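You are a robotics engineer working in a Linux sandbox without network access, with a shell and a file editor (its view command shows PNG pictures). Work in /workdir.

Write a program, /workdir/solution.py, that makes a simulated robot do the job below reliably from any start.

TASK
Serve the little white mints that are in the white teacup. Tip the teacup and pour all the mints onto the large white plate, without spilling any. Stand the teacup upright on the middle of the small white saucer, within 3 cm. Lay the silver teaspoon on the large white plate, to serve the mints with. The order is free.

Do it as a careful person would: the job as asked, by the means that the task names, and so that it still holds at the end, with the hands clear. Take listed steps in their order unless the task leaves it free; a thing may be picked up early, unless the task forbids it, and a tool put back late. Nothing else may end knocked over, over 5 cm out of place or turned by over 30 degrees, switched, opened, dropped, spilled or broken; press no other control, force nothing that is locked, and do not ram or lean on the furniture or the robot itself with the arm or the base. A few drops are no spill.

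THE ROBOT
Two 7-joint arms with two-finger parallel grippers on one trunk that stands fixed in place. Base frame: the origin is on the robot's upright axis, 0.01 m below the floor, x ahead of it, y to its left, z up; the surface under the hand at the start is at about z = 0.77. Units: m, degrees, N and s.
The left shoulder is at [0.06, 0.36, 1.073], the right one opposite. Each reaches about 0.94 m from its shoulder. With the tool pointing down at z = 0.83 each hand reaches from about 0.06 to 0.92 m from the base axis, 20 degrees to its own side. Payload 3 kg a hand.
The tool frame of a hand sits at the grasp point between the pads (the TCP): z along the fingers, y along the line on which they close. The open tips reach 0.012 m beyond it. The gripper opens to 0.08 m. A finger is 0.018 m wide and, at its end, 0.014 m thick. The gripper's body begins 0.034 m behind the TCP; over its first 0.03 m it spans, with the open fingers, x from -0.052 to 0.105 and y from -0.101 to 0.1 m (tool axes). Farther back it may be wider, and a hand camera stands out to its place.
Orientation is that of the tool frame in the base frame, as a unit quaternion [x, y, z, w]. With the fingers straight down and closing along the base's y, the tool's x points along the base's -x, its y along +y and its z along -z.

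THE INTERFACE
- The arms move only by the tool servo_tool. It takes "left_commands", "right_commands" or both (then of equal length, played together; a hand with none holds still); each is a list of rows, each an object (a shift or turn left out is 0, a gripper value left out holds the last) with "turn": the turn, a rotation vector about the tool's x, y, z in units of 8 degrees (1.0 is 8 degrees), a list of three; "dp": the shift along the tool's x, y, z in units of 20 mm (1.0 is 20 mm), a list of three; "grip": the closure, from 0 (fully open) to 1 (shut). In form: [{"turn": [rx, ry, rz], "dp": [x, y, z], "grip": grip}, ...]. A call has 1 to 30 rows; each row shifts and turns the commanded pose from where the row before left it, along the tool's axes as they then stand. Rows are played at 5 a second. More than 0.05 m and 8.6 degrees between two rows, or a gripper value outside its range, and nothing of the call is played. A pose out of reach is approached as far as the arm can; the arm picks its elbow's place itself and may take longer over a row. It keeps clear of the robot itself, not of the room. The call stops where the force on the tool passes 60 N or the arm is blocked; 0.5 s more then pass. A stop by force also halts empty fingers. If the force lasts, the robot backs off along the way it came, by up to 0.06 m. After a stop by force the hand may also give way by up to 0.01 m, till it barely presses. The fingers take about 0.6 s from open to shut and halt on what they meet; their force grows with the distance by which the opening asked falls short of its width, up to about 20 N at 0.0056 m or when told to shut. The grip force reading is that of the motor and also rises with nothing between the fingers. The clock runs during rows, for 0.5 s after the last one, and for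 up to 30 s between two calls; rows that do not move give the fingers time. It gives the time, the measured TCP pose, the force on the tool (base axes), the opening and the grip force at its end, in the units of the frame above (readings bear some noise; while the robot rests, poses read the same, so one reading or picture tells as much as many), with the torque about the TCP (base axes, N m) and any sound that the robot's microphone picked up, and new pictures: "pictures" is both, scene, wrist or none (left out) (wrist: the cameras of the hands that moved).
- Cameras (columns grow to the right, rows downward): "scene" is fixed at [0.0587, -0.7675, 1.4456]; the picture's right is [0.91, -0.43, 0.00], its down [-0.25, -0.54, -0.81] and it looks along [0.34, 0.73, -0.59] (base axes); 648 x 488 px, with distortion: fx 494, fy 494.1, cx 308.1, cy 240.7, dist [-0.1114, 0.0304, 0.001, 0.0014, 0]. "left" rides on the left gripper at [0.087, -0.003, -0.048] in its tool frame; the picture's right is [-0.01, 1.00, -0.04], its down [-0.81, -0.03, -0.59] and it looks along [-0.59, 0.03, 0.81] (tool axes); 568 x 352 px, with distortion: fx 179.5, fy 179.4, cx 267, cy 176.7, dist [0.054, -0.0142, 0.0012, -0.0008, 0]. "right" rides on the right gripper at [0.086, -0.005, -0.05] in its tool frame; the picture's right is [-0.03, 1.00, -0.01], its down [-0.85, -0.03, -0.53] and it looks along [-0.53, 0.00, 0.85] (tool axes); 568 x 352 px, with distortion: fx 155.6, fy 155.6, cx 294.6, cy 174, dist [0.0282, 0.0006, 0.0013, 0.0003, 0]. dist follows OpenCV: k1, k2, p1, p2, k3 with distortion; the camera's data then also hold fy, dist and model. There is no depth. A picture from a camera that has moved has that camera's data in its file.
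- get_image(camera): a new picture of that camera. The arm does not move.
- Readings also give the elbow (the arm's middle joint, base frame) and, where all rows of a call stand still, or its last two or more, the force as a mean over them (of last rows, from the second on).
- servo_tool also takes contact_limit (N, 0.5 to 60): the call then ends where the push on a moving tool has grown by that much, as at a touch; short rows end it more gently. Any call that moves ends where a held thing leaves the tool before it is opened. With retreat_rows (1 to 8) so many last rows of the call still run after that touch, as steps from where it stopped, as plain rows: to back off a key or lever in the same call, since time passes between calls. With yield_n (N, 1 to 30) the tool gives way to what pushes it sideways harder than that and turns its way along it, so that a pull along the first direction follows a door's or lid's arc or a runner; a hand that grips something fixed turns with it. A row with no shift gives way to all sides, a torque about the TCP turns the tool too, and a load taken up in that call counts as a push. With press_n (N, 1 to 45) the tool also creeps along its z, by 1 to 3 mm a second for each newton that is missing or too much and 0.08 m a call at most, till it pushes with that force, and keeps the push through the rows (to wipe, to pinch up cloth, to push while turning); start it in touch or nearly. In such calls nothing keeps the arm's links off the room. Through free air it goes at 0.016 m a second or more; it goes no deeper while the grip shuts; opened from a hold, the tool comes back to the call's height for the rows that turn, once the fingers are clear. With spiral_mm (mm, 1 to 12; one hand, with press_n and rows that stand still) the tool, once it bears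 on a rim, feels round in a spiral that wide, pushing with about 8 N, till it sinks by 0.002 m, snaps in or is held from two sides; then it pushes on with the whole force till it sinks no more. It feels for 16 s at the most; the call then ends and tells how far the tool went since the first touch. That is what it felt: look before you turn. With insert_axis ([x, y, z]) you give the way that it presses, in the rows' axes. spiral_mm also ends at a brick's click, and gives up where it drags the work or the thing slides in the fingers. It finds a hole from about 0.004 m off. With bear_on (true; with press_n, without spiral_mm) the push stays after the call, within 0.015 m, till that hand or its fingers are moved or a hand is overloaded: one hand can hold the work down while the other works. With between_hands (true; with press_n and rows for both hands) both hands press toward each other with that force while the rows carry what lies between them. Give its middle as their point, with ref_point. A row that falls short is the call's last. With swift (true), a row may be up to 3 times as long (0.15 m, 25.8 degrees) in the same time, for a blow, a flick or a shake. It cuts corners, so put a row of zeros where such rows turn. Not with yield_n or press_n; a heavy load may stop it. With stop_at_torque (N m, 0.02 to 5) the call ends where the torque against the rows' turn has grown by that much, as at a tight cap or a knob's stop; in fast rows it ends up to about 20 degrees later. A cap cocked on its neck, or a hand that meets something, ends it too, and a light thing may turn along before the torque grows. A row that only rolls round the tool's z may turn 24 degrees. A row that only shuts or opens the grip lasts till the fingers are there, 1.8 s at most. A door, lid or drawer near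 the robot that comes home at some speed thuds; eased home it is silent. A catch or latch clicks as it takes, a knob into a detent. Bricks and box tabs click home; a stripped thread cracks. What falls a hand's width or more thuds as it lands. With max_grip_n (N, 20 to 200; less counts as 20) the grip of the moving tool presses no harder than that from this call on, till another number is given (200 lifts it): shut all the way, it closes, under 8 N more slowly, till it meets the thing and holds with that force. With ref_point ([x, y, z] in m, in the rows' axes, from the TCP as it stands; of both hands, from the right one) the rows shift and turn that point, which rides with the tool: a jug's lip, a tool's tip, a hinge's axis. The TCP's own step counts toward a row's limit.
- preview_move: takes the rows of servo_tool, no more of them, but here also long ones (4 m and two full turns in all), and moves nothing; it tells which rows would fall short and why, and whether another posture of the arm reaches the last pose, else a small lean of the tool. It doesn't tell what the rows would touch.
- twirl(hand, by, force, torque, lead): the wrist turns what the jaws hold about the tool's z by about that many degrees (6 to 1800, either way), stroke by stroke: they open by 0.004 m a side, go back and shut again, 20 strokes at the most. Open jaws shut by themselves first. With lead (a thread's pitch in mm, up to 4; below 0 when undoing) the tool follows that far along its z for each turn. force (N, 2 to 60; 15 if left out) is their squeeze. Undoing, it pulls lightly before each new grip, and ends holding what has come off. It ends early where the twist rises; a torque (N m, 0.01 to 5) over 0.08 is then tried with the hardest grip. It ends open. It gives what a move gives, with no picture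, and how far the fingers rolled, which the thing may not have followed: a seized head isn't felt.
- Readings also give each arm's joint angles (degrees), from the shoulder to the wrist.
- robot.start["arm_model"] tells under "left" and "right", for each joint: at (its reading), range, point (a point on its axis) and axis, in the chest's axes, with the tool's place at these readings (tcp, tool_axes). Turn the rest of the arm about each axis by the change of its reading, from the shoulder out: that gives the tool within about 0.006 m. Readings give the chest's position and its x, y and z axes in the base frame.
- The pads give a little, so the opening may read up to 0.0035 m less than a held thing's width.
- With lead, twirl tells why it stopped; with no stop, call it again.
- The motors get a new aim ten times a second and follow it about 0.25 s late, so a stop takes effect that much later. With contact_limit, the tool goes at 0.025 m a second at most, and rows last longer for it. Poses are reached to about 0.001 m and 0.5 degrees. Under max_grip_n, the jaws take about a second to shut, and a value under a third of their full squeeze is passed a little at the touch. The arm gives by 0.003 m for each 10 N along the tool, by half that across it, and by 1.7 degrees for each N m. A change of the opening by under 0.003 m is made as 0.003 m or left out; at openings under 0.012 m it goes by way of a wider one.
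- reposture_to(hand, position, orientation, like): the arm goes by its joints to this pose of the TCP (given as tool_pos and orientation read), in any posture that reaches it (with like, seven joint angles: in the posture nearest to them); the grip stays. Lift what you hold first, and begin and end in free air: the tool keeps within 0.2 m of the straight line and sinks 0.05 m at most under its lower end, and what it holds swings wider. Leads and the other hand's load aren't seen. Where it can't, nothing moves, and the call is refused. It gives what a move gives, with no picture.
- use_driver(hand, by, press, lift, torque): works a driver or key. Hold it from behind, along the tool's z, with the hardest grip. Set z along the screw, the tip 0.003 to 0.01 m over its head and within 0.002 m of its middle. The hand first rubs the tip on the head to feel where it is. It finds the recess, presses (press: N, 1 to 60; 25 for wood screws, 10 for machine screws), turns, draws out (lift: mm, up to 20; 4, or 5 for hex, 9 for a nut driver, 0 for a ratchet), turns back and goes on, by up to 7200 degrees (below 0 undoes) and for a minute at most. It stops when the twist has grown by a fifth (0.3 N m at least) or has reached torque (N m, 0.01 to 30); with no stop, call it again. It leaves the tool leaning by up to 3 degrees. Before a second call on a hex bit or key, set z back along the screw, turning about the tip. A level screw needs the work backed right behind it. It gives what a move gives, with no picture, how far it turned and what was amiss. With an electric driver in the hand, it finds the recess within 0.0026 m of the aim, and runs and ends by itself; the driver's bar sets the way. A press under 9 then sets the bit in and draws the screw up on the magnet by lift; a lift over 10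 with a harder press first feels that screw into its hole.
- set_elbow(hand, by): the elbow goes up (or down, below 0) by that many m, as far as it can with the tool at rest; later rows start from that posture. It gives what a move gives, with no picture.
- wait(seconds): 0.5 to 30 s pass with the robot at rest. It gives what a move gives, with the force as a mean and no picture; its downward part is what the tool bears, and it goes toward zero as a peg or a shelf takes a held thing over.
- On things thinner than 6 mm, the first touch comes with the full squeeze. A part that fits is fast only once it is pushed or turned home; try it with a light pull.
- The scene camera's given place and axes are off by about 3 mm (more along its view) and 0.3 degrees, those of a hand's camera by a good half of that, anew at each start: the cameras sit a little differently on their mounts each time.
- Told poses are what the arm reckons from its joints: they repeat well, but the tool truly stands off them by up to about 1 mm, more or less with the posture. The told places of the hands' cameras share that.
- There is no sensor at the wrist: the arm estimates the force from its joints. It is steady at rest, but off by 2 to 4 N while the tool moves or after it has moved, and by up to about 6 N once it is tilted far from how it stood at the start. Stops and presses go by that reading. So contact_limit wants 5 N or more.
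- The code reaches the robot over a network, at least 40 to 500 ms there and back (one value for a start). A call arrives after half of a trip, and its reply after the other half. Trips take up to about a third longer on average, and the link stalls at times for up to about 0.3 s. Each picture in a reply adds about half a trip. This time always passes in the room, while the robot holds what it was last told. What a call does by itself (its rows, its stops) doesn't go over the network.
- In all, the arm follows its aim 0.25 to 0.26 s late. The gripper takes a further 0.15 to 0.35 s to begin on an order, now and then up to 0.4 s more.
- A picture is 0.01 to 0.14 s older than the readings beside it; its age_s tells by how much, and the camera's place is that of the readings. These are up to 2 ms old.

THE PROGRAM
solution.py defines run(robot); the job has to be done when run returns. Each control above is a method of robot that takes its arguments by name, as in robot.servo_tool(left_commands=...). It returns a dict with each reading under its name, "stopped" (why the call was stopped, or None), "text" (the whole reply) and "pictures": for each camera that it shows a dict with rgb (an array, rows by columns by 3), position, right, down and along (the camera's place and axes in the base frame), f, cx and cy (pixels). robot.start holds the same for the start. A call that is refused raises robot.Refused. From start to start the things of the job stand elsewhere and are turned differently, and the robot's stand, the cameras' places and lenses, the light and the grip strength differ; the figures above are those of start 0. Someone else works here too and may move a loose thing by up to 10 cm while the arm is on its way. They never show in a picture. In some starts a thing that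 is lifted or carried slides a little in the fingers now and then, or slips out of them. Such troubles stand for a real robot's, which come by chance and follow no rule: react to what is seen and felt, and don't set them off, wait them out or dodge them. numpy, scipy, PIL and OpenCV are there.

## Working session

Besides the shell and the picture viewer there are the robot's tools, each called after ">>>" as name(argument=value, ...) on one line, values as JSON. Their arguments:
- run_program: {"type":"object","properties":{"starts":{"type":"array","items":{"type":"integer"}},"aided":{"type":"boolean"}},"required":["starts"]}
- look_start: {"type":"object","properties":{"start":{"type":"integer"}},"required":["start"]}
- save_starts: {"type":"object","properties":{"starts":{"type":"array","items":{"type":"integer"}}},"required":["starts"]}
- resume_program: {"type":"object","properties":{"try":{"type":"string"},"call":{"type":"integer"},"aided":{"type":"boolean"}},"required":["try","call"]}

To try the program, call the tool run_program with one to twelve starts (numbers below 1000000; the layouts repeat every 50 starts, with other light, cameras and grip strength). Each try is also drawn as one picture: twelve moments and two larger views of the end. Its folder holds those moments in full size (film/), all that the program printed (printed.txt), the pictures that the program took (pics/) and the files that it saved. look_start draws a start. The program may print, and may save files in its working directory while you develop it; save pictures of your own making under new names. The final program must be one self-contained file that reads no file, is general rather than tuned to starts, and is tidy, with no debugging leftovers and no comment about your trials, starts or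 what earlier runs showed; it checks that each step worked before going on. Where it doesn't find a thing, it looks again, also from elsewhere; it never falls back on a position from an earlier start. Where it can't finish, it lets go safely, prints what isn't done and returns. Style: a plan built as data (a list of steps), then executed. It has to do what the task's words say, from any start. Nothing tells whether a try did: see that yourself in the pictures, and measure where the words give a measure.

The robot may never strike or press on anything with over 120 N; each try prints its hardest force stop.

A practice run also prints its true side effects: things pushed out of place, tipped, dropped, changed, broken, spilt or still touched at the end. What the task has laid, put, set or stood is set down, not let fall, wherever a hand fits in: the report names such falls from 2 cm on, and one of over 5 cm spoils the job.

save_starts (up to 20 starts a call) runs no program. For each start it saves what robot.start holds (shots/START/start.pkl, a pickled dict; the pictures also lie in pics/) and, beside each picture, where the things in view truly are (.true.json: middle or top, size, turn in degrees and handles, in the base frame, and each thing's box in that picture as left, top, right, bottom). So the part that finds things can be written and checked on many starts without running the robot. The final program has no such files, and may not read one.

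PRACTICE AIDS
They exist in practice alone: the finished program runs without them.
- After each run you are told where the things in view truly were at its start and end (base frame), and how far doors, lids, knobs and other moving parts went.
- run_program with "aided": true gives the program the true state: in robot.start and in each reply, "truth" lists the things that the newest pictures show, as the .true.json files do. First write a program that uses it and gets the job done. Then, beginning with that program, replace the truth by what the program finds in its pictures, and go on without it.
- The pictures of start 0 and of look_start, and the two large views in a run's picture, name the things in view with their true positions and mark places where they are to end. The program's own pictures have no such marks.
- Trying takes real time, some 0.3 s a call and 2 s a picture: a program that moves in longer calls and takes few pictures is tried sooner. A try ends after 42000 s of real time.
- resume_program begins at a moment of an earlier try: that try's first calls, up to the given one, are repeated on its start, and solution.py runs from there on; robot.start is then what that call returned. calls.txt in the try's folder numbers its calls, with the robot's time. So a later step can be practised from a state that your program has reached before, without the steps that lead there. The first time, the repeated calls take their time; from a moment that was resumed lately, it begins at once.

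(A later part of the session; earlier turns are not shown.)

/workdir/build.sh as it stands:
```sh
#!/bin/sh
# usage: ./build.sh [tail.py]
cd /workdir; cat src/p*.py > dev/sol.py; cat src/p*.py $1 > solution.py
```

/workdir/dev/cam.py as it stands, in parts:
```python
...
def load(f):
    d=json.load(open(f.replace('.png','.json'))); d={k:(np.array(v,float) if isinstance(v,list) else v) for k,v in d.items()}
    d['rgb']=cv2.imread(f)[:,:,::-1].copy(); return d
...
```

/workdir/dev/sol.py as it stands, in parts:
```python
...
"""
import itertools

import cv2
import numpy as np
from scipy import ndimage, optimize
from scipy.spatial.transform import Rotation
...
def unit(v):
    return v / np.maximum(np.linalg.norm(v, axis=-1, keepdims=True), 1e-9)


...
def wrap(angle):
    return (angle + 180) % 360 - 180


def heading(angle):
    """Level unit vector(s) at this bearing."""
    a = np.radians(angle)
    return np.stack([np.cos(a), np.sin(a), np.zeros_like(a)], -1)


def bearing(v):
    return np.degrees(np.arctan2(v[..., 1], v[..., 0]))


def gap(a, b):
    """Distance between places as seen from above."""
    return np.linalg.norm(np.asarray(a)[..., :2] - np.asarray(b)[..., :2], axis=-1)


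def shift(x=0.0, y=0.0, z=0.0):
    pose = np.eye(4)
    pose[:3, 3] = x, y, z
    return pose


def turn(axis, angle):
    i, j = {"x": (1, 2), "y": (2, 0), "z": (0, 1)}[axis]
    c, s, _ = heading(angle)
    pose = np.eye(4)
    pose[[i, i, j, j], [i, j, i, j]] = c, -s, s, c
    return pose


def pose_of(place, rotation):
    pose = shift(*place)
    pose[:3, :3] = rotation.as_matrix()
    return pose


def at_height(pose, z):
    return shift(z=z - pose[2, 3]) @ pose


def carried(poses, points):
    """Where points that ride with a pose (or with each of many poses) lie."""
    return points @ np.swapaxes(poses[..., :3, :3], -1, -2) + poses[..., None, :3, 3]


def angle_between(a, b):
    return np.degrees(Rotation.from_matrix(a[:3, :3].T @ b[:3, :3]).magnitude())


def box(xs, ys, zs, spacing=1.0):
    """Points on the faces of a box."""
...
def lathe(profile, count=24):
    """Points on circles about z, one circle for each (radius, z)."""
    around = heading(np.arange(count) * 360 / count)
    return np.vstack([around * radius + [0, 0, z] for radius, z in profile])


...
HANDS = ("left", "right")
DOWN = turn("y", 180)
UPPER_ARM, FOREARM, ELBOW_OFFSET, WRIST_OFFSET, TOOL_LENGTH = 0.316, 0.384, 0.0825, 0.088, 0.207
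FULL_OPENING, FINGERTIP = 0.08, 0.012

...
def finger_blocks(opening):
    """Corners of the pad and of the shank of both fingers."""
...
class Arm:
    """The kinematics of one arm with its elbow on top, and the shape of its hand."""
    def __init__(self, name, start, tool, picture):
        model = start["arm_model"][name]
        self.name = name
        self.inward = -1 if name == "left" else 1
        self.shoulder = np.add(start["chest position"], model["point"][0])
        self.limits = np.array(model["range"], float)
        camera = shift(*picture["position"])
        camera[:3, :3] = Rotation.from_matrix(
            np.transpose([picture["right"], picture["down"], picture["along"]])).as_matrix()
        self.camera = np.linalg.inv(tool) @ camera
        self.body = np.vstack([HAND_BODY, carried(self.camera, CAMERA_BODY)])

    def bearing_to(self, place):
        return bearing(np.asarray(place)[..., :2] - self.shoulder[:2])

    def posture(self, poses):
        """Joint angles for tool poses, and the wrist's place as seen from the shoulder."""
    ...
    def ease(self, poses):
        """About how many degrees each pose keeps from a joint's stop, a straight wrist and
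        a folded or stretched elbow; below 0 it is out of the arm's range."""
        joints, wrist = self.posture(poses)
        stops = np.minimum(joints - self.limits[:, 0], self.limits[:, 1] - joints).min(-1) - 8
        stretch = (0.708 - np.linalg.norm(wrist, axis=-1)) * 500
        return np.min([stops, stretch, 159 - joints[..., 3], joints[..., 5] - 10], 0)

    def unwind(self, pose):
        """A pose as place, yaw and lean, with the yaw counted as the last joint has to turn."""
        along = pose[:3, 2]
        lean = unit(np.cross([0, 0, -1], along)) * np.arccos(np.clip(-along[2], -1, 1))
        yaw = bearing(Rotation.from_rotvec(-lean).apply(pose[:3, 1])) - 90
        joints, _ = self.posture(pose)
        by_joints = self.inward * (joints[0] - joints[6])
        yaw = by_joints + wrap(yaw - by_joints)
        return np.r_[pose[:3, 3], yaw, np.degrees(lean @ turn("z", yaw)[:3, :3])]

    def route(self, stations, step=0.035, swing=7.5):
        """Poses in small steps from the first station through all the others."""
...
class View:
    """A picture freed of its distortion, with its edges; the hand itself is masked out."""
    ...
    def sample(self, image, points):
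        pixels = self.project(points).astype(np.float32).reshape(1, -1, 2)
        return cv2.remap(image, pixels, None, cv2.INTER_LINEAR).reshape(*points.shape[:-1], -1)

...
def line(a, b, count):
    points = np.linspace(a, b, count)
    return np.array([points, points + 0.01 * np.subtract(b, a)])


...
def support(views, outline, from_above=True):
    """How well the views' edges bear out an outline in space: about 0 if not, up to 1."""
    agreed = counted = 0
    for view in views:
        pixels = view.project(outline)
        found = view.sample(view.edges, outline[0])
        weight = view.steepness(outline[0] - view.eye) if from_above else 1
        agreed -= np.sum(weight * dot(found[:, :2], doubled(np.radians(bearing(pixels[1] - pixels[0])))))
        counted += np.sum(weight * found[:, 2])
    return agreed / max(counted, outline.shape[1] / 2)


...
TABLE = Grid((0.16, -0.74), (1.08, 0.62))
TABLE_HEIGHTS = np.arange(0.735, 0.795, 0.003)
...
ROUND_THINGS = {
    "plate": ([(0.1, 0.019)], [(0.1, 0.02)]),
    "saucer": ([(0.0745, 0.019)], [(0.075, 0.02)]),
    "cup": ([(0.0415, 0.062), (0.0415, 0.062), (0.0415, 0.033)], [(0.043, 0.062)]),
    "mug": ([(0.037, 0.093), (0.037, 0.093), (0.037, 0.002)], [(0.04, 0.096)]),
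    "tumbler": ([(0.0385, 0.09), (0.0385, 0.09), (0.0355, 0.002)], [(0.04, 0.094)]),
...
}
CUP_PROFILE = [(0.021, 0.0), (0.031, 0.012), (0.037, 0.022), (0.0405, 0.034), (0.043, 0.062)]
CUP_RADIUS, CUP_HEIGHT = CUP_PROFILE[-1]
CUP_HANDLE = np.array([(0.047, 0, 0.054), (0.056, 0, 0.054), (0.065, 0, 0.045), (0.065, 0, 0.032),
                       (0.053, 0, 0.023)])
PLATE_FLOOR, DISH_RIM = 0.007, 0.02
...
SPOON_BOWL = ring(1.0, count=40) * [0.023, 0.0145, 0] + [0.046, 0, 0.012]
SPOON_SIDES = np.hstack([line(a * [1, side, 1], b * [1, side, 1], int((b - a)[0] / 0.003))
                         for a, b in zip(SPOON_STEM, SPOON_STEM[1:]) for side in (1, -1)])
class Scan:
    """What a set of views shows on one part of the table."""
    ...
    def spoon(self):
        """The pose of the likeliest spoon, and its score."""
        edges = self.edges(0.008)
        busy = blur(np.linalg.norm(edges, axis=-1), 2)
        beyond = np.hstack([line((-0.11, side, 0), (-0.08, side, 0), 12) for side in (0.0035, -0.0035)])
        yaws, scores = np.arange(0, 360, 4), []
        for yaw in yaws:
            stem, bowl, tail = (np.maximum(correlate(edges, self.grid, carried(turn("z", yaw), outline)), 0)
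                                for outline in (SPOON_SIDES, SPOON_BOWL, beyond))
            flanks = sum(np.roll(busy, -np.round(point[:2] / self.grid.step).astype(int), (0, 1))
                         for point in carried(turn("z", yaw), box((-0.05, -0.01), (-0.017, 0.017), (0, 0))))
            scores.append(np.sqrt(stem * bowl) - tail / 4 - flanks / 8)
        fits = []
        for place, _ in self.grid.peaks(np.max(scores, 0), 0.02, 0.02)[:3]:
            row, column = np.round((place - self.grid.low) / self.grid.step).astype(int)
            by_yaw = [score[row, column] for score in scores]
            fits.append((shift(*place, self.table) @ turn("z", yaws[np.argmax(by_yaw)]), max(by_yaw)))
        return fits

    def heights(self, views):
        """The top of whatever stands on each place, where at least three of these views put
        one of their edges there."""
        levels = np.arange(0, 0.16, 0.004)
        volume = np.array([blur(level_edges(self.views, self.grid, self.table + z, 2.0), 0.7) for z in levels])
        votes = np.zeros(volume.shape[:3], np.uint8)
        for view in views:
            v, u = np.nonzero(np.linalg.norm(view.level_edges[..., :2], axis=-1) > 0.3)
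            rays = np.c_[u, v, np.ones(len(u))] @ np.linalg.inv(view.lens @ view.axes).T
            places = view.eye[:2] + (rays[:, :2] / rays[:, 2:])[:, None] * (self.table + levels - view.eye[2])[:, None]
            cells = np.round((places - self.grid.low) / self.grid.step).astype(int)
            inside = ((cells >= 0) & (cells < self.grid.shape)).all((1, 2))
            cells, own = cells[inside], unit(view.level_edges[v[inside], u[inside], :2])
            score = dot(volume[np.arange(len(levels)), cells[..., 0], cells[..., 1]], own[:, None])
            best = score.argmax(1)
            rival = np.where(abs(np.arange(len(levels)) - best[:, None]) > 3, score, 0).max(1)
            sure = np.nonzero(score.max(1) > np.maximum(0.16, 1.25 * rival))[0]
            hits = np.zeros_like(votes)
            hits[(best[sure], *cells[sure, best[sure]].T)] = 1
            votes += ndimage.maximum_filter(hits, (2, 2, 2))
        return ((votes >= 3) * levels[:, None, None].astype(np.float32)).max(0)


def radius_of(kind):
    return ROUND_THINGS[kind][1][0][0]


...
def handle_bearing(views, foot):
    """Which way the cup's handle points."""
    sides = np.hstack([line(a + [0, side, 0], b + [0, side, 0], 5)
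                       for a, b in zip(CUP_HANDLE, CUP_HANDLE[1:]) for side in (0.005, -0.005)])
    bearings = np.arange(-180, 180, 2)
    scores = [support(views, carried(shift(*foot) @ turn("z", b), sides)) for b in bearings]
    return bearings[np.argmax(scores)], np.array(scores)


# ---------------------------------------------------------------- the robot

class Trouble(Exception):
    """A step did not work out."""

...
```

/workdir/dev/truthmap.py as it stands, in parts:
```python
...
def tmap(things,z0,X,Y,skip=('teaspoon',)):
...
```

```bash
cd /workdir && python - <<'E'
import re
def sub(f,a,b,cnt=1):
    s=open(f).read(); assert a in s,(f,a); open(f,'w').write(s.replace(a,b,cnt))
sub('src/p1_geometry.py','import itertools\n','import itertools\nfrom collections import namedtuple\n')
sub('src/p1_geometry.py','from scipy import ndimage','from numpy.linalg import inv, norm\nfrom scipy import ndimage')
import glob
for f in glob.glob('src/p*.py'):
    s=open(f).read().replace('np.linalg.inv','inv').replace('np.linalg.norm','norm'); open(f,'w').write(s)
sub('src/p1_geometry.py','def carried(','''def raised(poses, *rises):
    """Each pose at several heights above itself."""
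    return np.stack([shift(z=rise) @ poses for rise in rises], -3)


def carried(''')
sub('src/p2_arm.py','    def unwind(','''    def forearm(self, poses):
        """The middles of balls that cover the wrist and the forearm."""
        joints, wrist = self.posture(poses)
        pitch = np.radians(90 - joints[..., 1] - joints[..., 3])[..., None]
        along = heading(bearing(wrist)) * np.cos(pitch) + [0, 0, 1] * np.sin(pitch)
        return np.stack([self.shoulder + wrist - back * along + aside * heading(bearing(wrist) + 90)
                         for back in (0, 0.07, 0.14) for aside in (-0.05, 0, 0.05)], -2)

    def unwind(''')
sub('src/p2_arm.py','FULL_OPENING, FINGERTIP = 0.08, 0.012','FULL_OPENING, FINGERTIP, FOREARM_RADIUS = 0.08, 0.012, 0.06')
sub('src/p3_vision.py','.reshape(1, -1, 2)','.reshape(-1, points.shape[-2], 2)')
s=open('src/p4_things.py').read()
a=s.index('        fits = []'); b=s.index('    def heights')
s=s[:a]+'''        yaw, row, column = np.unravel_index(np.argmax(scores), np.shape(scores))
        return shift(*self.grid.places[row, column], self.table) @ turn("z", yaws[yaw]), np.max(scores)

'''+s[b:]
s=s.replace('''    def heights(self, views):
        """The top of whatever stands on each place, where at least three of these views put''','''    def heights(self):
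        """The top of whatever stands on each place, where at least three of the views put''').replace('        for view in views:\n            v, u','        for view in self.views:\n            v, u')
s=s.replace('    return bearings[np.argmax(scores)], np.array(scores)\n','''    return bearings[np.argmax(scores)]


def table_height(views):
    """The height at which the rims of the two dishes come out sharpest."""
    return max(TABLE_HEIGHTS, key=lambda z: sum(map(np.max, map(Scan(views, TABLE, z).match, DISHES))))
''')
s=s.replace('CUP_PROFILE = [','DISHES = ("plate", "saucer")\nCUP_PROFILE = [',1)
open('src/p4_things.py','w').write(s)
E
cat > src/p5_rig.py <<'E'
# ---------------------------------------------------------------- the robot

class Trouble(Exception):
    """A step did not work out."""


class Rig:
    """Moves the hands through absolute poses and takes pictures."""

    def __init__(self, robot):
        self.robot = robot
        self.readings = robot.start
        self.arms = {name: Arm(name, robot.start, self.pose(name), robot.start["pictures"][name])
                     for name in HANDS}

    def pose(self, hand):
        return pose_of(self.readings[hand + "_tool_pos"],
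                       Rotation.from_quat(self.readings[hand + "_orientation"]))

    def opening(self, hand):
        return self.readings[hand + "_opening"]

    def is_at(self, hand, pose):
        now = self.pose(hand)
        return norm(now[:3, 3] - pose[:3, 3]) < 0.008 and angle_between(now, pose) < 3

    def rows(self, hand, poses):
        rows, before = [], self.pose(hand)
        for pose in poses:
            step = inv(before) @ pose
            rows.append({"dp": (step[:3, 3] / 0.02).tolist(),
                         "turn": (Rotation.from_matrix(step[:3, :3]).as_rotvec(degrees=True) / 8).tolist()})
            before = pose
        return rows

    def play(self, rows_by_hand, **options):
        """Plays rows for one or both hands; tells why they were stopped, if they were."""
        count = max(map(len, rows_by_hand.values()))
        for first in range(0, count, 30):
            commands = {hand + "_commands": (rows + [{}] * (count - len(rows)))[first:first + 30]
                        for hand, rows in rows_by_hand.items()}
            self.readings = self.robot.servo_tool(**commands, **options)
            if self.readings["stopped"]:
                break
        return self.readings["stopped"]

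    def follow(self, hand, poses, **options):
        """Takes the tool through closely spaced poses and checks that it got there."""
        for first in range(0, len(poses), 30):
            part = poses[first:first + 30]
            reason = self.play({hand: self.rows(hand, part)}, **options)
            if reason or not self.is_at(hand, part[-1]):
                raise Trouble(reason or f"the {hand} hand fell short of its aim")

    def move(self, hand, *stations, step=0.03, swing=6.5, **options):
        self.follow(hand, self.arms[hand].route([self.pose(hand), *stations], step, swing), **options)

    def lift(self, hand, by, step=0.01):
        self.move(hand, shift(z=by) @ self.pose(hand), step=step)

    def touch_down(self, hand, pose, slack):
        """Lowers the tool until it bears on something, within `slack` of the pose's height."""
        for _ in range(3):
            way = self.arms[hand].route([self.pose(hand), shift(z=-slack) @ pose], step=0.0015)
            if not self.play({hand: self.rows(hand, way)}, contact_limit=6):
                raise Trouble("nothing was felt under the hand")
            if self.pose(hand)[2, 3] < pose[2, 3] + slack:
                return
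        raise Trouble("something is in the way under the hand")

    def grip(self, hand, opening):
        self.play({hand: [{"grip": 1 - opening / FULL_OPENING}, {}, {}]})

    def view(self, hand):
        picture = self.robot.get_image(camera=hand)["pictures"][hand]
        return View(picture, self.pose(hand), self.opening(hand))


E
cat > src/p6_room.py <<'E'
# ---------------------------------------------------------------- free space

# The things of the job as upright cylinders (radius, height), and the two that are carried as points.
BULK = {"plate": (0.102, 0.021), "saucer": (0.077, 0.021), "cup": (0.07, 0.063), "spoon": (0.072, 0.015)}
SHAPES = {
    "cup": np.vstack([lathe(CUP_PROFILE), CUP_HANDLE + [0.005, 0, 0]]),
    "spoon": np.vstack([SPOON_SIDES[0, ::3], SPOON_BOWL[0, ::3], [(0.046, 0, 0)]]),
}


def obstacle_heights(scan, round_things, places):
    """The height of what has to stay where it is, for each place of the scan."""
    heights, cells = scan.heights(), scan.grid.places
    heights[heights < 0.014] = 0
    for kind, place, size, _ in round_things:
        if kind not in BULK:
            heights[gap(cells, place) < radius_of(kind) * size + 0.01] = 0
    for kind in (*DISHES, "cup"):
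        heights[gap(cells, places[kind][:3, 3]) < BULK[kind][0] + 0.015] = 0
    for point in carried(places["spoon"], SHAPES["spoon"]):
        heights[(gap(cells, point) < 0.015) & (heights < 0.04)] = 0
    patches, _ = ndimage.label(ndimage.binary_dilation(heights > 0, iterations=3))
    heights[np.bincount(patches.ravel(), (heights > 0).ravel())[patches] < 20] = 0
    for kind, place, size, _ in round_things:
        for radius, top in ROUND_THINGS[kind][1] if kind not in BULK else ():
            heights = np.maximum(heights, top * (gap(cells, place) < radius * size))
    return heights


class Room:
    """Knows where things are, and which poses and paths are in easy reach and clear of them."""

    CELL = np.array([2 * TABLE.step, 2 * TABLE.step, 0.005])

    def __init__(self, table, places, heights):
        self.table, self.places = table, places
        self.origin = np.r_[TABLE.low, table]
        free = np.arange(0.002, 0.25, self.CELL[2]) > heights[::2, ::2, None]
        self.distance = ndimage.distance_transform_edt(free, self.CELL).astype(np.float32) - 0.001

    def clearance(self, points, ignore):
        cells = np.clip(np.rint((points - self.origin) / self.CELL), 0, np.array(self.distance.shape) - 1)
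        clear = self.distance[tuple(np.moveaxis(cells.astype(int), -1, 0))]
        for kind in self.places.keys() - set(ignore):
            foot, (radius, height) = self.places[kind][:3, 3], BULK[kind]
            clear = np.minimum(clear, np.maximum(gap(points, foot) - radius, points[..., 2] - foot[2] - height))
        return clear.min(-1)

    def comfort(self, arm, poses, opening=0.0, load=None, ignore=()):
        """How safely the hand, with the points of its load, can take each pose: 1 with room
        to spare, and below 0 not at all."""
        points = np.vstack([arm.body, *finger_blocks(opening), *([] if load is None else [load])])
        flat = np.reshape(poses, (-1, 4, 4))
        comfort = np.minimum(arm.ease(flat) / 12, 1)
        reached = np.nonzero(comfort > 0)[0]
        for some in np.array_split(reached, len(reached) // 500 + 1):
            placed = carried(flat[some], points)
            clear = np.minimum(self.clearance(placed, ignore),
                               self.clearance(arm.forearm(flat[some]), ignore) - FOREARM_RADIUS)
            above = placed[:, :len(arm.body), 2].min(1) - self.table
            comfort[some] = np.min([comfort[some], (clear - 0.003) / 0.018, (above - 0.005) / 0.004], 0)
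        return comfort.reshape(np.shape(poses)[:-2])

    def path(self, arm, start, goal, **carrying):
        """Stations of a clear way between two poses, as low and as direct as can be."""
        direct = arm.route([start, start, goal])
        middle, level = (start[:3, 3] + goal[:3, 3]) / 2, min(start[2, 3], goal[2, 3])
        detours = [np.zeros(3)] + [far * heading(b) for far in (0.1, 0.2) for b in range(0, 360, 45)]
        choices = sorted(((3 * rise + norm(detour) + abs(share - 0.5) / 10, rise, detour, share)
                          for rise in (0, 0.025, 0.05, 0.08, 0.12, 0.16)
                          for detour in detours for share in (0.5, 0, 1)), key=lambda choice: choice[0])
        utmost = max(self.comfort(arm, [start, goal], **carrying).min(), 0.1)
        best, best_score = None, -np.inf
        for cost, rise, detour, share in choices:
            if utmost - cost <= best_score:
                break
            up, over = (at_height(pose, max(pose[2, 3], level + rise)) for pose in (start, goal))
            via = direct[round(share * (len(direct) - 1))].copy()
            via[:3, 3] = *(middle + detour)[:2], max(up[2, 3], over[2, 3])
            stations = [up, up, via, over, over, goal]
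            poses = arm.route([start, *stations], 0.015, 5)
            away = np.array([not np.allclose(pose, start, atol=0.002) for pose in poses])
            comfort = self.comfort(arm, poses[away], **carrying).min(initial=utmost)
            if comfort > 0 and comfort - cost > best_score:
                best, best_score = stations, comfort - cost
        if best is None:
            raise Trouble(f"the {arm.name} hand has no clear way")
        return best


E
cat > src/p7_choices.py <<'E'
# ---------------------------------------------------------------- ways to grip, pour and set down

# A choice of tool pose(s), with how good it is: below 0 it can't be done.
Choice = namedtuple("Choice", "score pose")
# A way to hold a thing; `seat` is the thing's pose in the tool frame once the fingers are shut.
Grasp = namedtuple("Grasp", "score hand kind pose opening seat")

HOVER = 0.045
CUP_OPENING, CUP_LEAN = 0.03, 40
TILTS = np.arange(0, 131, 5)
PLATE_PROFILE = ([0.055, 0.092, 0.11, 0.14], [PLATE_FLOOR, DISH_RIM, DISH_RIM, 0])


def best_of(options):
    return max(options, key=lambda option: option.score)


def rated(comfort, cost):
    """Ranks what is possible by comfort and cost, ahead of all that is not."""
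    return np.where(comfort > 0, comfort * np.exp(-np.asarray(cost)), comfort)


def load_of(grasp):
    return carried(grasp.seat, SHAPES[grasp.kind])


def choose_setdown(room, arm, grasp, places, costs=0.0, onto=None):
    """The best of these poses for the held thing, as a pose of the tool."""
    poses = np.array(places) @ inv(grasp.seat)
    comfort = room.comfort(arm, raised(poses, 0, HOVER, 2 * HOVER), CUP_OPENING, load_of(grasp),
                           (grasp.kind, onto))
    return best_of(map(Choice, rated(comfort.min(1), costs), poses))


def choose_stand(room, arm, grasp):
    middle = room.places["saucer"] @ shift(z=PLATE_FLOOR)
    return choose_setdown(room, arm, grasp, [middle @ turn("z", yaw) for yaw in range(0, 360, 10)], onto="saucer")


def tipping(arm, grasp, lead):
    """Tool poses that tip the cup toward +x with its lip close over a plate at the origin.
    The upright cup stands off by `lead` and comes in before the mints begin to slide."""
    cup = grasp.seat @ turn("z", bearing(-grasp.seat[0]))
    spot = np.array([-0.03, -0.018 * np.sign(inv(cup)[1, 3]), 0])
    poses = []
    for tilt in TILTS:
        lip = carried(turn("y", tilt), np.array([[CUP_RADIUS, 0, CUP_HEIGHT]]))[0]
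        pose = shift(*(spot - lip + lead * np.interp(tilt, (0, 70), (1, 0)))) @ turn("y", tilt) @ inv(cup)
        rises = []
        for points, margin in ((load_of(grasp), np.interp(tilt, (40, 75), (0.032, 0.012))), (arm.body, 0.009)):
            points = carried(pose, points)
            rises.append((np.interp(gap(points, (0, 0)), *PLATE_PROFILE) + margin - points[:, 2]).max())
        poses.append(shift(z=max(rises) + np.interp(tilt, (0, 40), (0.012, 0))) @ pose)
    return np.array(poses)


def choose_pour(room, arm, grasp):
    """The best way to tip the cup over the plate, as a pose of the tool for each of TILTS."""
    choices = []
    for far in (0, 0.06, 0.12):
        for lead in [far * heading(b) for b in range(0, 360, 45 if far else 360)]:
            poses = tipping(arm, grasp, lead)
            poses = np.array([room.places["plate"] @ turn("z", yaw) @ poses for yaw in range(0, 360, 10)])
            comfort = room.comfort(arm, poses[:, ::2], load=load_of(grasp), ignore=("cup", "plate"))
            choices += map(Choice, rated(comfort.min(1), 2 * far + 1 - comfort.mean(1)), poses)
        if best_of(choices).score > 0.75:
            break
    return best_of(choices)


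def cup_grasps(room, arm, to_pour):
    """The best pinches of the cup's wall to either side of the lip. The hand leans back, so that
    it is still above the plate when the cup is tipped past level."""
    cup = room.places["cup"]
    for side in (1, -1):
        pinch = (shift(-0.002, side * (CUP_RADIUS - 0.0022), CUP_HEIGHT - 0.009)
                 @ turn("x", -5 * side) @ turn("y", -CUP_LEAN) @ DOWN)
        lips = [lip for lip in range(70, 291, 10) if abs(wrap(lip + 90 * side)) >= 45]
        poses = np.array([cup @ turn("z", lip) @ pinch for lip in lips])
        comfort = room.comfort(arm, raised(poses, 0, HOVER, 2 * HOVER), CUP_OPENING, ignore=("cup",)).min(1)
        score, pose = best_of(map(Choice, rated(comfort, np.abs(wrap(np.array(lips) - 150 * side)) / 600), poses))
        grasp = Grasp(score, arm.name, "cup", pose, CUP_OPENING, inv(pose) @ cup)
        for choose in (choose_stand, choose_pour) if to_pour else (choose_stand,):
            if grasp.score > 0:
                grasp = grasp._replace(score=grasp.score * choose(room, arm, grasp).score)
        yield grasp


def choose_lay(room, arm, grasp, mints):
    """The best place for the spoon on the plate, with the fingers and the spoon beside the mints."""
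    places = np.array([turn("z", around) @ shift(along, aside) for around in range(0, 360, 15)
                       for aside in (-0.04, -0.028, -0.015, 0.015, 0.028, 0.04) for along in (-0.01, 0, 0.01)])
    spoon = carried(places, SHAPES["spoon"])
    fingers = carried(places @ inv(grasp.seat), box((-0.01, 0.01), (-0.022, 0.022), (0.01, 0.01), 0.011))
    costs = 20 * np.maximum(gap(spoon, (0, 0)).max(1) - 0.075, 0)
    for points, weight in ((spoon, 0.7), (fingers, 2.0)):
        nearest = gap(points[:, :, None], mints).min(2, initial=1)
        costs += weight * np.clip(1 - nearest / 0.015, 0, 1).mean(1)
    return choose_setdown(room, arm, grasp, room.places["plate"] @ shift(z=PLATE_FLOOR + 0.002) @ places,
                          costs, "plate")


def spoon_grasps(room, arm):
    """The best grasp of the spoon's stem for each lean of the hand. Where neighbours are close,
    the hand comes askew or off to one side, and the closing fingers bring the spoon in line."""
    outline = np.vstack([SPOON_SIDES[0], SPOON_BOWL[0]])
    for facing, lean in itertools.product((0, 180), (0, -14, 14, -28)):
        options = {opening: [] for opening in (0.034, 0.048, 0.064, 0.08)}
        for x, skew, aside in itertools.product((0.006, -0.004, -0.014, -0.026, -0.038, -0.05),
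                                                range(-60, 61, 12), (0, -0.012, 0.012, -0.024, 0.024)):
            attitude = turn("z", facing) @ turn("y", -lean) @ DOWN
            pinch = shift(x, 0, 0.008) @ attitude @ shift(z=-0.007)
            start = shift(x) @ turn("z", skew) @ shift(-x, aside) @ pinch
            seen = carried(inv(start), outline)
            between = abs(seen[:, 0]) < 0.015
            needed = 2 * (abs(seen[between, 1]).max() + 0.007)
            if needed <= FULL_OPENING and outline[between, 0].max() < 0.026:
                cost = 7 * abs(x) + (skew / 80)**2 + abs(lean) * (0.006 + abs(x) / 4) + 10 * abs(aside)
                options[min(o for o in options if o >= needed)].append((cost, room.places["spoon"] @ start, pinch))
        grasps = []
        for opening, group in options.items():
            costs, poses, pinches = map(np.array, zip(*group))
            comfort = room.comfort(arm, raised(poses, 0, HOVER), opening, ignore=("spoon",)).min(1)
            grasps += [Grasp(score, arm.name, "spoon", pose, opening, inv(pinch))
                       for score, pose, pinch in zip(rated(comfort, costs), poses, pinches)]
        yield best_of(grasps)


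E
python - <<'E'
import sys; sys.path.insert(0,'/workdir/dev')
import subprocess; subprocess.run('./build.sh')
from sol import *
print(turn('y',-40)@DOWN)
import pickle,glob
print(glob.glob('shots/*/start.pkl')[:30])
s=pickle.load(open('shots/0/start.pkl','rb')); print(s['arm_model']['right']['range'], s.keys())
E
```

```text
[[-0.76604444  0.          0.64278761  0.        ]
 [ 0.          1.          0.          0.        ]
 [-0.64278761  0.         -0.76604444  0.        ]
 [ 0.          0.          0.          1.        ]]
['shots/3/start.pkl', 'shots/8/start.pkl', 'shots/5/start.pkl', 'shots/17/start.pkl', 'shots/9/start.pkl', 'shots/2/start.pkl', 'shots/11/start.pkl', 'shots/13/start.pkl', 'shots/6/start.pkl', 'shots/14/start.pkl', 'shots/19/start.pkl', 'shots/7/start.pkl', 'shots/0/start.pkl', 'shots/10/start.pkl', 'shots/18/start.pkl', 'shots/15/start.pkl', 'shots/12/start.pkl', 'shots/16/start.pkl', 'shots/4/start.pkl', 'shots/1/start.pkl']
[[-164.0, 164.0], [-99.0, 99.0], [-164.0, 164.0], [6.0, 174.0], [-164.0, 164.0], [-33.0, 179.0], [-209.0, 119.0]] dict_keys(['stopped', 'text', 'clock', 'left_tool_pos', 'left_orientation', 'left_wrist_force', 'left_torque', 'left_opening', 'left_gripper_force', 'left_joint angles', 'left_elbow', 'right_tool_pos', 'right_orientation', 'right_wrist_force', 'right_torque', 'right_opening', 'right_gripper_force', 'right_joint angles', 'right_elbow', 'chest position', 'chest axes', 'pictures', 'arm_model'])
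```

```bash
cd /workdir/dev && cat > t5.py <<'E'
from sol import *; from data import *; from truthmap import *
import sys,time,types
np.set_printoptions(suppress=True,linewidth=200,legacy='1.25',precision=2)
def setup(n):
    D=get(n); T=D['T']; z0=D['z0']
    rig=Rig(types.SimpleNamespace(start=pickle.load(open(f'../shots/{n%50}/start.pkl','rb'))))
    places={'plate':shift(*T['side plate']['centre'][:2],z0),'saucer':shift(*T['saucer']['centre'][:2],z0),'cup':shift(*D['cupxy'],z0)@turn('z',T['teacup']['yaw']),'spoon':shift(*T['teaspoon']['centre'][:2],z0)@turn('z',T['teaspoon']['yaw'])}
    H=tmap(D['things'],z0,TABLE.places[...,0],TABLE.places[...,1],('teaspoon','teacup','saucer','side plate'))
    return rig,Room(z0,places,H)
if __name__=='__main__':
  for n in ([int(a) for a in sys.argv[1:]] or range(20)):
    rig,room=setup(n); t0=time.time(); arm=rig.arms['right']
    G=list(cup_grasps(room,arm,True)); g=best_of(G); p=choose_pour(room,arm,g); s=choose_stand(room,arm,g); t1=time.time()
    out=[n,np.array([a.score for a in G]),'pour %.2f stand %.2f'%(p.score,s.score)]
    for a,b in((shift(z=.04)@g.pose,p.pose[0]),(shift(z=.02)@p.pose[0],shift(z=HOVER)@s.pose)):
        try:
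            st=room.path(arm,a,b,load=load_of(g),ignore=('cup',)); out.append('rise %.2f det %.2f c%.2f'%(st[2][2,3]-a[2,3],gap(st[2][:3,3],(a+b)[:3,3]/2),room.comfort(arm,arm.route([a,*st]),load=load_of(g),ignore=('cup',)).min()))
        except Trouble as e: out.append('NOWAY')
    t2=time.time()
    room.places['cup']=s.pose@g.seat
    mints=lathe([(.01,0),(.02,0),(.03,0)])+[.02,0,0]
    for h in HANDS:
        arm=rig.arms[h]; G=[g for g in spoon_grasps(room,arm) if g.score>0]
        out+=[h[0],' '.join('%.1f/%.1f'%(g.score,max(-.1,choose_lay(room,arm,g,mints).score)) for g in sorted(G,key=lambda g:-g.score)[:3])]
    print(*out,'t',round(t1-t0),round(t2-t1),round(time.time()-t2),flush=True)
E
timeout 560 python t5.py
```

```text
0 [-0.42 -0.31] pour -0.33 stand 1.00 rise 0.02 det 0.00 c1.00 rise 0.00 det 0.00 c1.00 l 0.7/0.8 0.6/0.8 0.6/0.8 r 0.4/0.1 0.4/0.0 0.2/-0.1 t 1 0 1
1 [-0.91 -0.24] pour -0.24 stand 1.00 rise 0.02 det 0.00 c1.00 rise 0.00 det 0.00 c1.00 l 0.9/0.8 0.8/0.7 0.7/0.8 r  t 1 0 1
2 [-0.35  0.08] pour 0.13 stand 1.00 rise 0.02 det 0.00 c0.66 rise 0.00 det 0.00 c1.00 l 0.6/0.5 0.5/0.8 0.4/-0.1 r  t 1 0 1
3 [-0.16  0.34] pour 0.34 stand 1.00 rise 0.02 det 0.00 c1.00 rise 0.00 det 0.00 c1.00 l 0.1/0.9 0.1/0.7 0.0/0.4 r  t 1 0 1
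4 [-0.52  0.24] pour 0.24 stand 1.00 rise 0.02 det 0.00 c1.00 rise 0.00 det 0.00 c1.00 l 0.8/0.7 0.8/0.8 0.8/0.8 r 0.8/-0.0 0.8/-0.0 0.6/0.1 t 1 0 1
5 [ 0.36 -0.1 ] pour 0.39 stand 1.00 rise 0.01 det 0.00 c1.00 rise 0.00 det 0.00 c1.00 l 1.0/0.8 0.9/0.8 0.9/0.8 r 1.0/0.2 0.9/0.2 0.9/0.7 t 1 0 1
6 [0.   0.12] pour 1.00 stand 1.00 rise 0.02 det 0.00 c0.69 rise 0.00 det 0.00 c1.00 l 0.7/0.8 0.6/0.8 0.5/0.9 r 0.7/0.4 0.6/0.8 0.6/0.6 t 1 0 1
7 [0.16 1.  ] pour 1.00 stand 1.00 rise 0.02 det 0.00 c1.00 rise 0.00 det 0.00 c1.00 l 0.8/0.8 0.8/0.8 0.8/0.8 r 0.9/0.6 0.9/0.6 0.4/0.8 t 0 0 1
8 [-0.49  0.06] pour 0.26 stand 1.00 rise 0.02 det 0.00 c0.35 rise 0.00 det 0.00 c1.00 l 0.4/0.8 0.4/0.7 0.3/0.9 r  t 1 0 1
9 [-0.49  0.19] pour 0.22 stand 1.00 rise 0.02 det 0.00 c1.00 rise 0.00 det 0.00 c1.00 l 0.2/-0.1 0.2/-0.1 0.1/-0.1 r  t 1 0 1
10 [-0.44 -0.46] pour -1.15 stand 1.00 NOWAY rise 0.00 det 0.00 c0.73 l 0.7/0.4 0.6/0.6 0.3/0.2 r  t 0 3 1
11 [0.39 0.46] pour 1.00 stand 1.00 rise 0.02 det 0.00 c0.57 rise 0.00 det 0.00 c1.00 l 0.1/-0.1 r  t 0 0 1
12 [-0.7   0.08] pour 0.09 stand 1.00 rise 0.02 det 0.00 c0.97 rise 0.00 det 0.00 c1.00 l 0.7/0.8 0.6/0.7 0.6/0.9 r  t 1 0 1
13 [-0.    0.22] pour 0.76 stand 0.85 rise 0.02 det 0.00 c0.40 rise 0.00 det 0.00 c1.00 l 0.1/0.8 0.1/0.8 0.1/0.7 r  t 1 0 1
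14 [ 0.22 -0.88] pour 0.25 stand 1.00 rise 0.03 det 0.00 c1.00 rise 0.00 det 0.00 c1.00 l 0.2/-0.1 0.2/-0.1 0.1/-0.1 r  t 1 0 1
15 [-0.34  0.11] pour 0.40 stand 0.27 rise 0.02 det 0.00 c1.00 rise 0.00 det 0.00 c0.72 l 0.8/-0.1 0.7/0.2 0.6/0.3 r  t 1 0 1
16 [-0.97 -0.19] pour -0.48 stand 1.00 rise 0.02 det 0.00 c0.62 rise 0.00 det 0.00 c1.00 l 1.0/0.8 1.0/0.8 0.8/0.8 r  t 1 0 1
17 [-0.47  0.29] pour 0.33 stand 1.00 rise 0.02 det 0.00 c1.00 rise 0.00 det 0.00 c1.00 l 0.6/0.5 0.5/0.3 0.5/0.3 r  t 1 0 1
18 [-0.03  0.72] pour 0.74 stand 1.00 rise 0.02 det 0.00 c1.00 rise 0.00 det 0.00 c1.00 l 0.3/0.8 0.1/0.9 0.1/0.8 r  t 1 0 1
19 [0.51 1.  ] pour 1.00 stand 1.00 rise 0.02 det 0.00 c1.00 rise 0.00 det 0.00 c1.00 l 0.2/0.8 0.2/0.8 0.2/0.8 r  t 1 0 1
```

```bash
cd /workdir/dev && cat > t6.py <<'E'
from t5 import *
for n in ([int(a) for a in sys.argv[1:]] or range(20)):
    rig,room=setup(n)
    for h in('right','left'):
      arm=rig.arms[h]; pl=room.places['plate'][:3,3]
      for g in cup_grasps(room,arm,False):
        p=choose_pour(room,arm,g); e=arm.ease(p.pose); c=room.comfort(arm,p.pose,load=load_of(g),ignore=('cup','plate')); i=c.argmin(); q,w=arm.posture(p.pose)
        if h=='right' or min(g.score,p.score)>0: print(n,h[0],'d %.2f'%gap(pl,arm.shoulder),'grasp %.2f pour %.2f'%(g.score,p.score),'psi-az',round(wrap(bearing(p.pose[-1][:3,2]*-1)-arm.bearing_to(pl))),'worst tilt',TILTS[i],'c %.2f e %.0f'%(c[i],e[i]),q[i].round().astype(int))
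E
timeout 560 python t6.py
```

```text
0 r d 0.29 grasp -0.42 pour -1.10 psi-az -147 worst tilt 45 c -1.85 e -22 [   9  -13    0  172   23   21 -223]
0 r d 0.29 grasp 0.94 pour -0.33 psi-az 79 worst tilt 65 c -0.33 e -4 [  0  -4   0 163 -44  37 -49]
1 r d 0.29 grasp 0.95 pour -0.96 psi-az -148 worst tilt 45 c -1.65 e -20 [  14   -7    0  167   26   18 -221]
1 r d 0.29 grasp 1.00 pour -0.24 psi-az 79 worst tilt 60 c -0.24 e -3 [ -2  -2   0 162 -40  33 -55]
1 l d 0.75 grasp 0.42 pour 0.09 psi-az -106 worst tilt 130 c 0.17 e 2 [ 83  77   0  51 -91  90 -52]
1 l d 0.75 grasp 0.52 pour 0.93 psi-az -99 worst tilt 130 c 0.94 e 11 [ 84  71   0  62 -85  95 -47]
2 r d 0.32 grasp 0.52 pour -0.67 psi-az 122 worst tilt 95 c -0.68 e -8 [  -3    5    0  167 -106   53   -5]
2 r d 0.32 grasp 0.62 pour 0.13 psi-az 79 worst tilt 65 c 0.21 e 2 [-19   2   0 157 -44  37 -48]
3 r d 0.34 grasp 0.45 pour -0.37 psi-az 120 worst tilt 50 c -0.37 e -4 [-18   1   0 163 -41   6 -89]
3 r d 0.34 grasp 1.00 pour 0.34 psi-az 77 worst tilt 65 c 0.50 e 6 [ -7   6   0 153 -43  38 -47]
4 r d 0.33 grasp 0.95 pour -0.55 psi-az 120 worst tilt 90 c -0.55 e -7 [  24    3    0  166 -104   47   -9]
4 r d 0.33 grasp 1.00 pour 0.24 psi-az 77 worst tilt 65 c 0.36 e 4 [ 14   3   0 155 -41  39 -49]
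4 l d 0.70 grasp 0.79 pour 0.79 psi-az -101 worst tilt 0 c 1.00 e 30 [  46   47    0   79   28   86 -137]
4 l d 0.70 grasp 0.71 pour 1.00 psi-az -114 worst tilt 0 c 1.00 e 22 [  47   50    0   72   38   78 -135]
5 r d 0.42 grasp 0.92 pour 0.39 psi-az 96 worst tilt 70 c 0.56 e 7 [ 18   6   0 152 -69  32 -31]
5 r d 0.42 grasp -0.10 pour 1.00 psi-az 73 worst tilt 0 c 1.00 e 22 [  -1   10    0  137   45   59 -137]
5 l d 0.70 grasp 0.97 pour 0.89 psi-az -98 worst tilt 0 c 1.00 e 14 [  43   54    0   65   31   88 -128]
5 l d 0.70 grasp 0.20 pour 1.00 psi-az -111 worst tilt 0 c 1.00 e 27 [  40   48    0   76   39   76 -135]
6 r d 0.46 grasp 0.00 pour 0.48 psi-az 94 worst tilt 130 c 0.58 e 34 [ 49  38   0 125 -69  96 -16]
6 r d 0.46 grasp 0.12 pour 1.00 psi-az 121 worst tilt 0 c 1.00 e 51 [  11   32    0  103   20   82 -150]
6 l d 0.69 grasp 0.00 pour 0.89 psi-az -102 worst tilt 0 c 1.00 e 13 [  40   54    0   64   30   90 -130]
7 r d 0.40 grasp 0.89 pour 0.18 psi-az 102 worst tilt 50 c 0.29 e 3 [  3   5   0 155 -36  13 -73]
7 r d 0.40 grasp 1.00 pour 1.00 psi-az 79 worst tilt 45 c 1.00 e 12 [  7   6   0 147 -10  33 -84]
7 l d 0.73 grasp 0.27 pour 0.72 psi-az -106 worst tilt 130 c 0.93 e 11 [ 74  71   0  62 -90  90 -47]
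7 l d 0.73 grasp 0.90 pour 1.00 psi-az -109 worst tilt 0 c 1.00 e 16 [  43   55    0   67   39   77 -131]
8 r d 0.34 grasp 0.89 pour -0.55 psi-az 116 worst tilt 50 c -0.55 e -7 [-17  -4   0 166 -32   8 -97]
8 r d 0.34 grasp 0.22 pour 0.26 psi-az 73 worst tilt 60 c 0.39 e 5 [ -5   1   0 154 -33  38 -55]
8 l d 0.79 grasp 0.95 pour 0.76 psi-az -112 worst tilt 0 c 0.87 e 10 [  52   57    0   61   39   79 -129]
9 r d 0.33 grasp 0.89 pour -0.56 psi-az 123 worst tilt 95 c -0.57 e -7 [  -5    6    0  166 -107   53   -5]
9 r d 0.33 grasp 0.88 pour 0.22 psi-az 80 worst tilt 70 c 0.34 e 4 [-17   5   0 155 -49  41 -42]
10 r d 0.27 grasp -0.44 pour -1.15 psi-az -149 worst tilt 45 c -1.92 e -23 [ -11   -4    0  164   24   20 -224]
10 r d 0.27 grasp 0.90 pour -0.51 psi-az 78 worst tilt 60 c -0.51 e -6 [-21  -5   0 165 -40  33 -54]
10 l d 0.83 grasp 0.90 pour 0.22 psi-az -115 worst tilt 130 c 0.33 e 4 [ 84  76   0  54 -98  80 -50]
11 r d 0.43 grasp 1.00 pour 0.39 psi-az 88 worst tilt 45 c 0.54 e 6 [-32   6   0 152 -18  16 -75]
11 r d 0.43 grasp 0.46 pour 1.00 psi-az 125 worst tilt 100 c 1.00 e 16 [  -8   21    0  143 -101   56  -22]
12 r d 0.32 grasp 0.98 pour -0.72 psi-az 120 worst tilt 90 c -0.72 e -9 [  14    3    0  168 -106   47   -7]
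12 r d 0.32 grasp 0.96 pour 0.09 psi-az 77 worst tilt 65 c 0.15 e 2 [  3   2   0 157 -43  38 -47]
12 l d 0.76 grasp 0.69 pour 0.11 psi-az -108 worst tilt 0 c 0.20 e 2 [  56   62    0   51   28   97 -131]
12 l d 0.76 grasp 1.00 pour 1.00 psi-az -101 worst tilt 0 c 1.00 e 18 [  51   53    0   68   42   72 -126]
13 r d 0.37 grasp 0.21 pour -0.02 psi-az 113 worst tilt 50 c -0.02 e -0 [ -8   1   0 159 -33  11 -87]
13 r d 0.37 grasp 0.29 pour 0.76 psi-az 70 worst tilt 60 c 0.97 e 12 [ -1   7   0 147 -30  40 -54]
13 l d 0.79 grasp 0.95 pour 0.79 psi-az -115 worst tilt 0 c 1.00 e 24 [  43   49    0   74   36   80 -138]
14 r d 0.41 grasp 0.90 pour 0.25 psi-az 94 worst tilt 50 c 0.39 e 5 [-18   5   0 154 -35  16 -65]
14 r d 0.41 grasp -0.88 pour 1.00 psi-az 80 worst tilt 0 c 1.00 e 24 [ -29   13    0  135   40   61 -140]
15 r d 0.35 grasp 0.98 pour -0.35 psi-az 115 worst tilt 50 c -0.35 e -4 [-26   0   0 163 -37   7 -90]
15 r d 0.35 grasp 0.27 pour 0.40 psi-az 72 worst tilt 60 c 0.56 e 7 [-14   5   0 152 -33  37 -54]
15 l d 0.84 grasp 0.89 pour 0.04 psi-az -121 worst tilt 0 c 0.08 e 1 [  54   64    0   49   36   88 -132]
16 r d 0.27 grasp 0.92 pour -1.05 psi-az -145 worst tilt 45 c -1.76 e -21 [  31   -5    0  164   24   20 -222]
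16 r d 0.27 grasp 0.41 pour -0.48 psi-az 82 worst tilt 70 c -0.48 e -6 [ 21  -3   0 165 -53  39 -40]
16 l d 0.67 grasp 1.00 pour 0.89 psi-az -96 worst tilt 0 c 1.00 e 15 [  58   55    0   66   33   85 -125]
16 l d 0.67 grasp 0.57 pour 1.00 psi-az -119 worst tilt 0 c 1.00 e 27 [  52   48    0   76   35   80 -140]
17 r d 0.34 grasp 1.00 pour -0.47 psi-az 116 worst tilt 50 c -0.47 e -6 [-27  -3   0 165 -32   8 -96]
17 r d 0.34 grasp 0.89 pour 0.33 psi-az 73 worst tilt 60 c 0.48 e 6 [-15   2   0 153 -33  38 -55]
17 l d 0.85 grasp 0.90 pour 0.01 psi-az -120 worst tilt 0 c 0.03 e 0 [  55   64    0   48   36   88 -130]
18 r d 0.37 grasp 0.84 pour -0.04 psi-az 115 worst tilt 50 c -0.04 e -0 [  6   1   0 159 -28  10 -97]
18 r d 0.37 grasp 0.97 pour 0.74 psi-az 72 worst tilt 65 c 0.95 e 11 [ 19   7   0 148 -36  43 -49]
18 l d 0.68 grasp 0.21 pour 0.89 psi-az -94 worst tilt 0 c 1.00 e 26 [  44   48    0   75   31   85 -130]
18 l d 0.68 grasp 0.31 pour 1.00 psi-az -117 worst tilt 0 c 1.00 e 24 [  44   49    0   74   36   80 -138]
19 r d 0.45 grasp 0.97 pour 0.53 psi-az 88 worst tilt 45 c 0.69 e 8 [ 29   7   0 149 -16  18 -76]
19 r d 0.45 grasp 1.00 pour 1.00 psi-az 75 worst tilt 0 c 1.00 e 26 [  18   14    0  133   44   60 -136]
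19 l d 0.56 grasp 0.90 pour 1.00 psi-az -95 worst tilt 0 c 1.00 e 35 [  34   21    0  124   52   54 -142]
```

```bash
cd /workdir/dev && cat > t7.py <<'E'
from t5 import *
for n in (0,2,10):
    rig,room=setup(n); arm=rig.arms['right']; pl=room.places['plate']; az=arm.bearing_to(pl[:3,3])
    for g in cup_grasps(room,arm,False):
        print(n,'psi   ',np.arange(-90,91,15))
        E=[];C=[];I=[]
        for psi in range(-90,91,15):
            P=pl@turn('z',az+psi)@tipping(arm,g,.14*heading(-psi)); e=arm.ease(P); E.append(e.min()); I.append(TILTS[e.argmin()])
            C.append(room.clearance(carried(P,arm.body),('cup','plate')).min()*1000)
        print('  ease  ',np.round(E).astype(int)); print('  at    ',np.array(I)); print('  clear ',np.round(C).astype(int))
P=tipping(arm,g,np.zeros(3)); 
cup=g.seat@turn("z", bearing(-g.seat[0]))
print(TILTS); print((carried(P@cup,np.array([[.043,0,.062]]))[:,0,2]*1000).round())
E
timeout 560 python t7.py
```

```text
0 psi    [-90 -75 -60 -45 -30 -15   0  15  30  45  60  75  90]
  ease   [-22 -24 -21 -19 -19 -24 -19 -22 -23 -21 -19 -18 -16]
  at     [ 5  0  0  0  0  0 30 30 30 35 40 45 70]
  clear  [28 15  5 -1 -1  4 30 55 57 76 94 83 57]
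0 psi    [-90 -75 -60 -45 -30 -15   0  15  30  45  60  75  90]
  ease   [-22 -21 -23 -22 -23 -22 -19 -16 -12  -8  -5  -4  -4]
  at     [25 15 10 10 30 30 30 30 35 40 50 65 70]
  clear  [93 65 42 31  4 -1 -1  4 31 30 39 50 50]
2 psi    [-90 -75 -60 -45 -30 -15   0  15  30  45  60  75  90]
  ease   [-24 -23 -21 -19 -20 -22 -20 -15 -17 -15 -13 -11  -9]
  at     [ 5  0  0  0  0  0 10  5 30 35 40 45 70]
  clear  [22 18 14 14 14 -1 -1 -1 20 27 36 13 14]
2 psi    [-90 -75 -60 -45 -30 -15   0  15  30  45  60  75  90]
  ease   [-22 -21 -22 -23 -21 -15 -12  -9  -6  -2   2   3   2]
  at     [25 15 10 10 15  5 35 35 35 40 50 60 70]
  clear  [69 63 52 37 23 14  3 -1 -1  4 19 14 18]
10 psi    [-90 -75 -60 -45 -30 -15   0  15  30  45  60  75  90]
  ease   [-24 -23 -24 -23 -23 -22 -22 -23 -24 -24 -22 -20 -18]
  at     [10  5  0  0  0  5 10 35 30 35 40 45 45]
  clear  [ 89  75  53  31  -1  -1   5  58  91 102 125 119  97]
10 psi    [-90 -75 -60 -45 -30 -15   0  15  30  45  60  75  90]
  ease   [-22 -24 -23 -24 -24 -23 -21 -18 -14 -10  -7  -6  -6]
  at     [30 20 15 35 30 35 35 35 35 40 50 60 70]
  clear  [130 136 117  91  59  12  -1  -1  25  69  62  80  79]
[  0   5  10  15  20  25  30  35  40  45  50  55  60  65  70  75  80  85  90  95 100 105 110 115 120 125 130]
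[126. 120. 114. 109. 104.  99.  95.  90.  84.  77.  69.  61.  52.  45.  38.  30.  26.  23.  19.  19.  19.  19.  19.  19.  26.  34.  42.]
```

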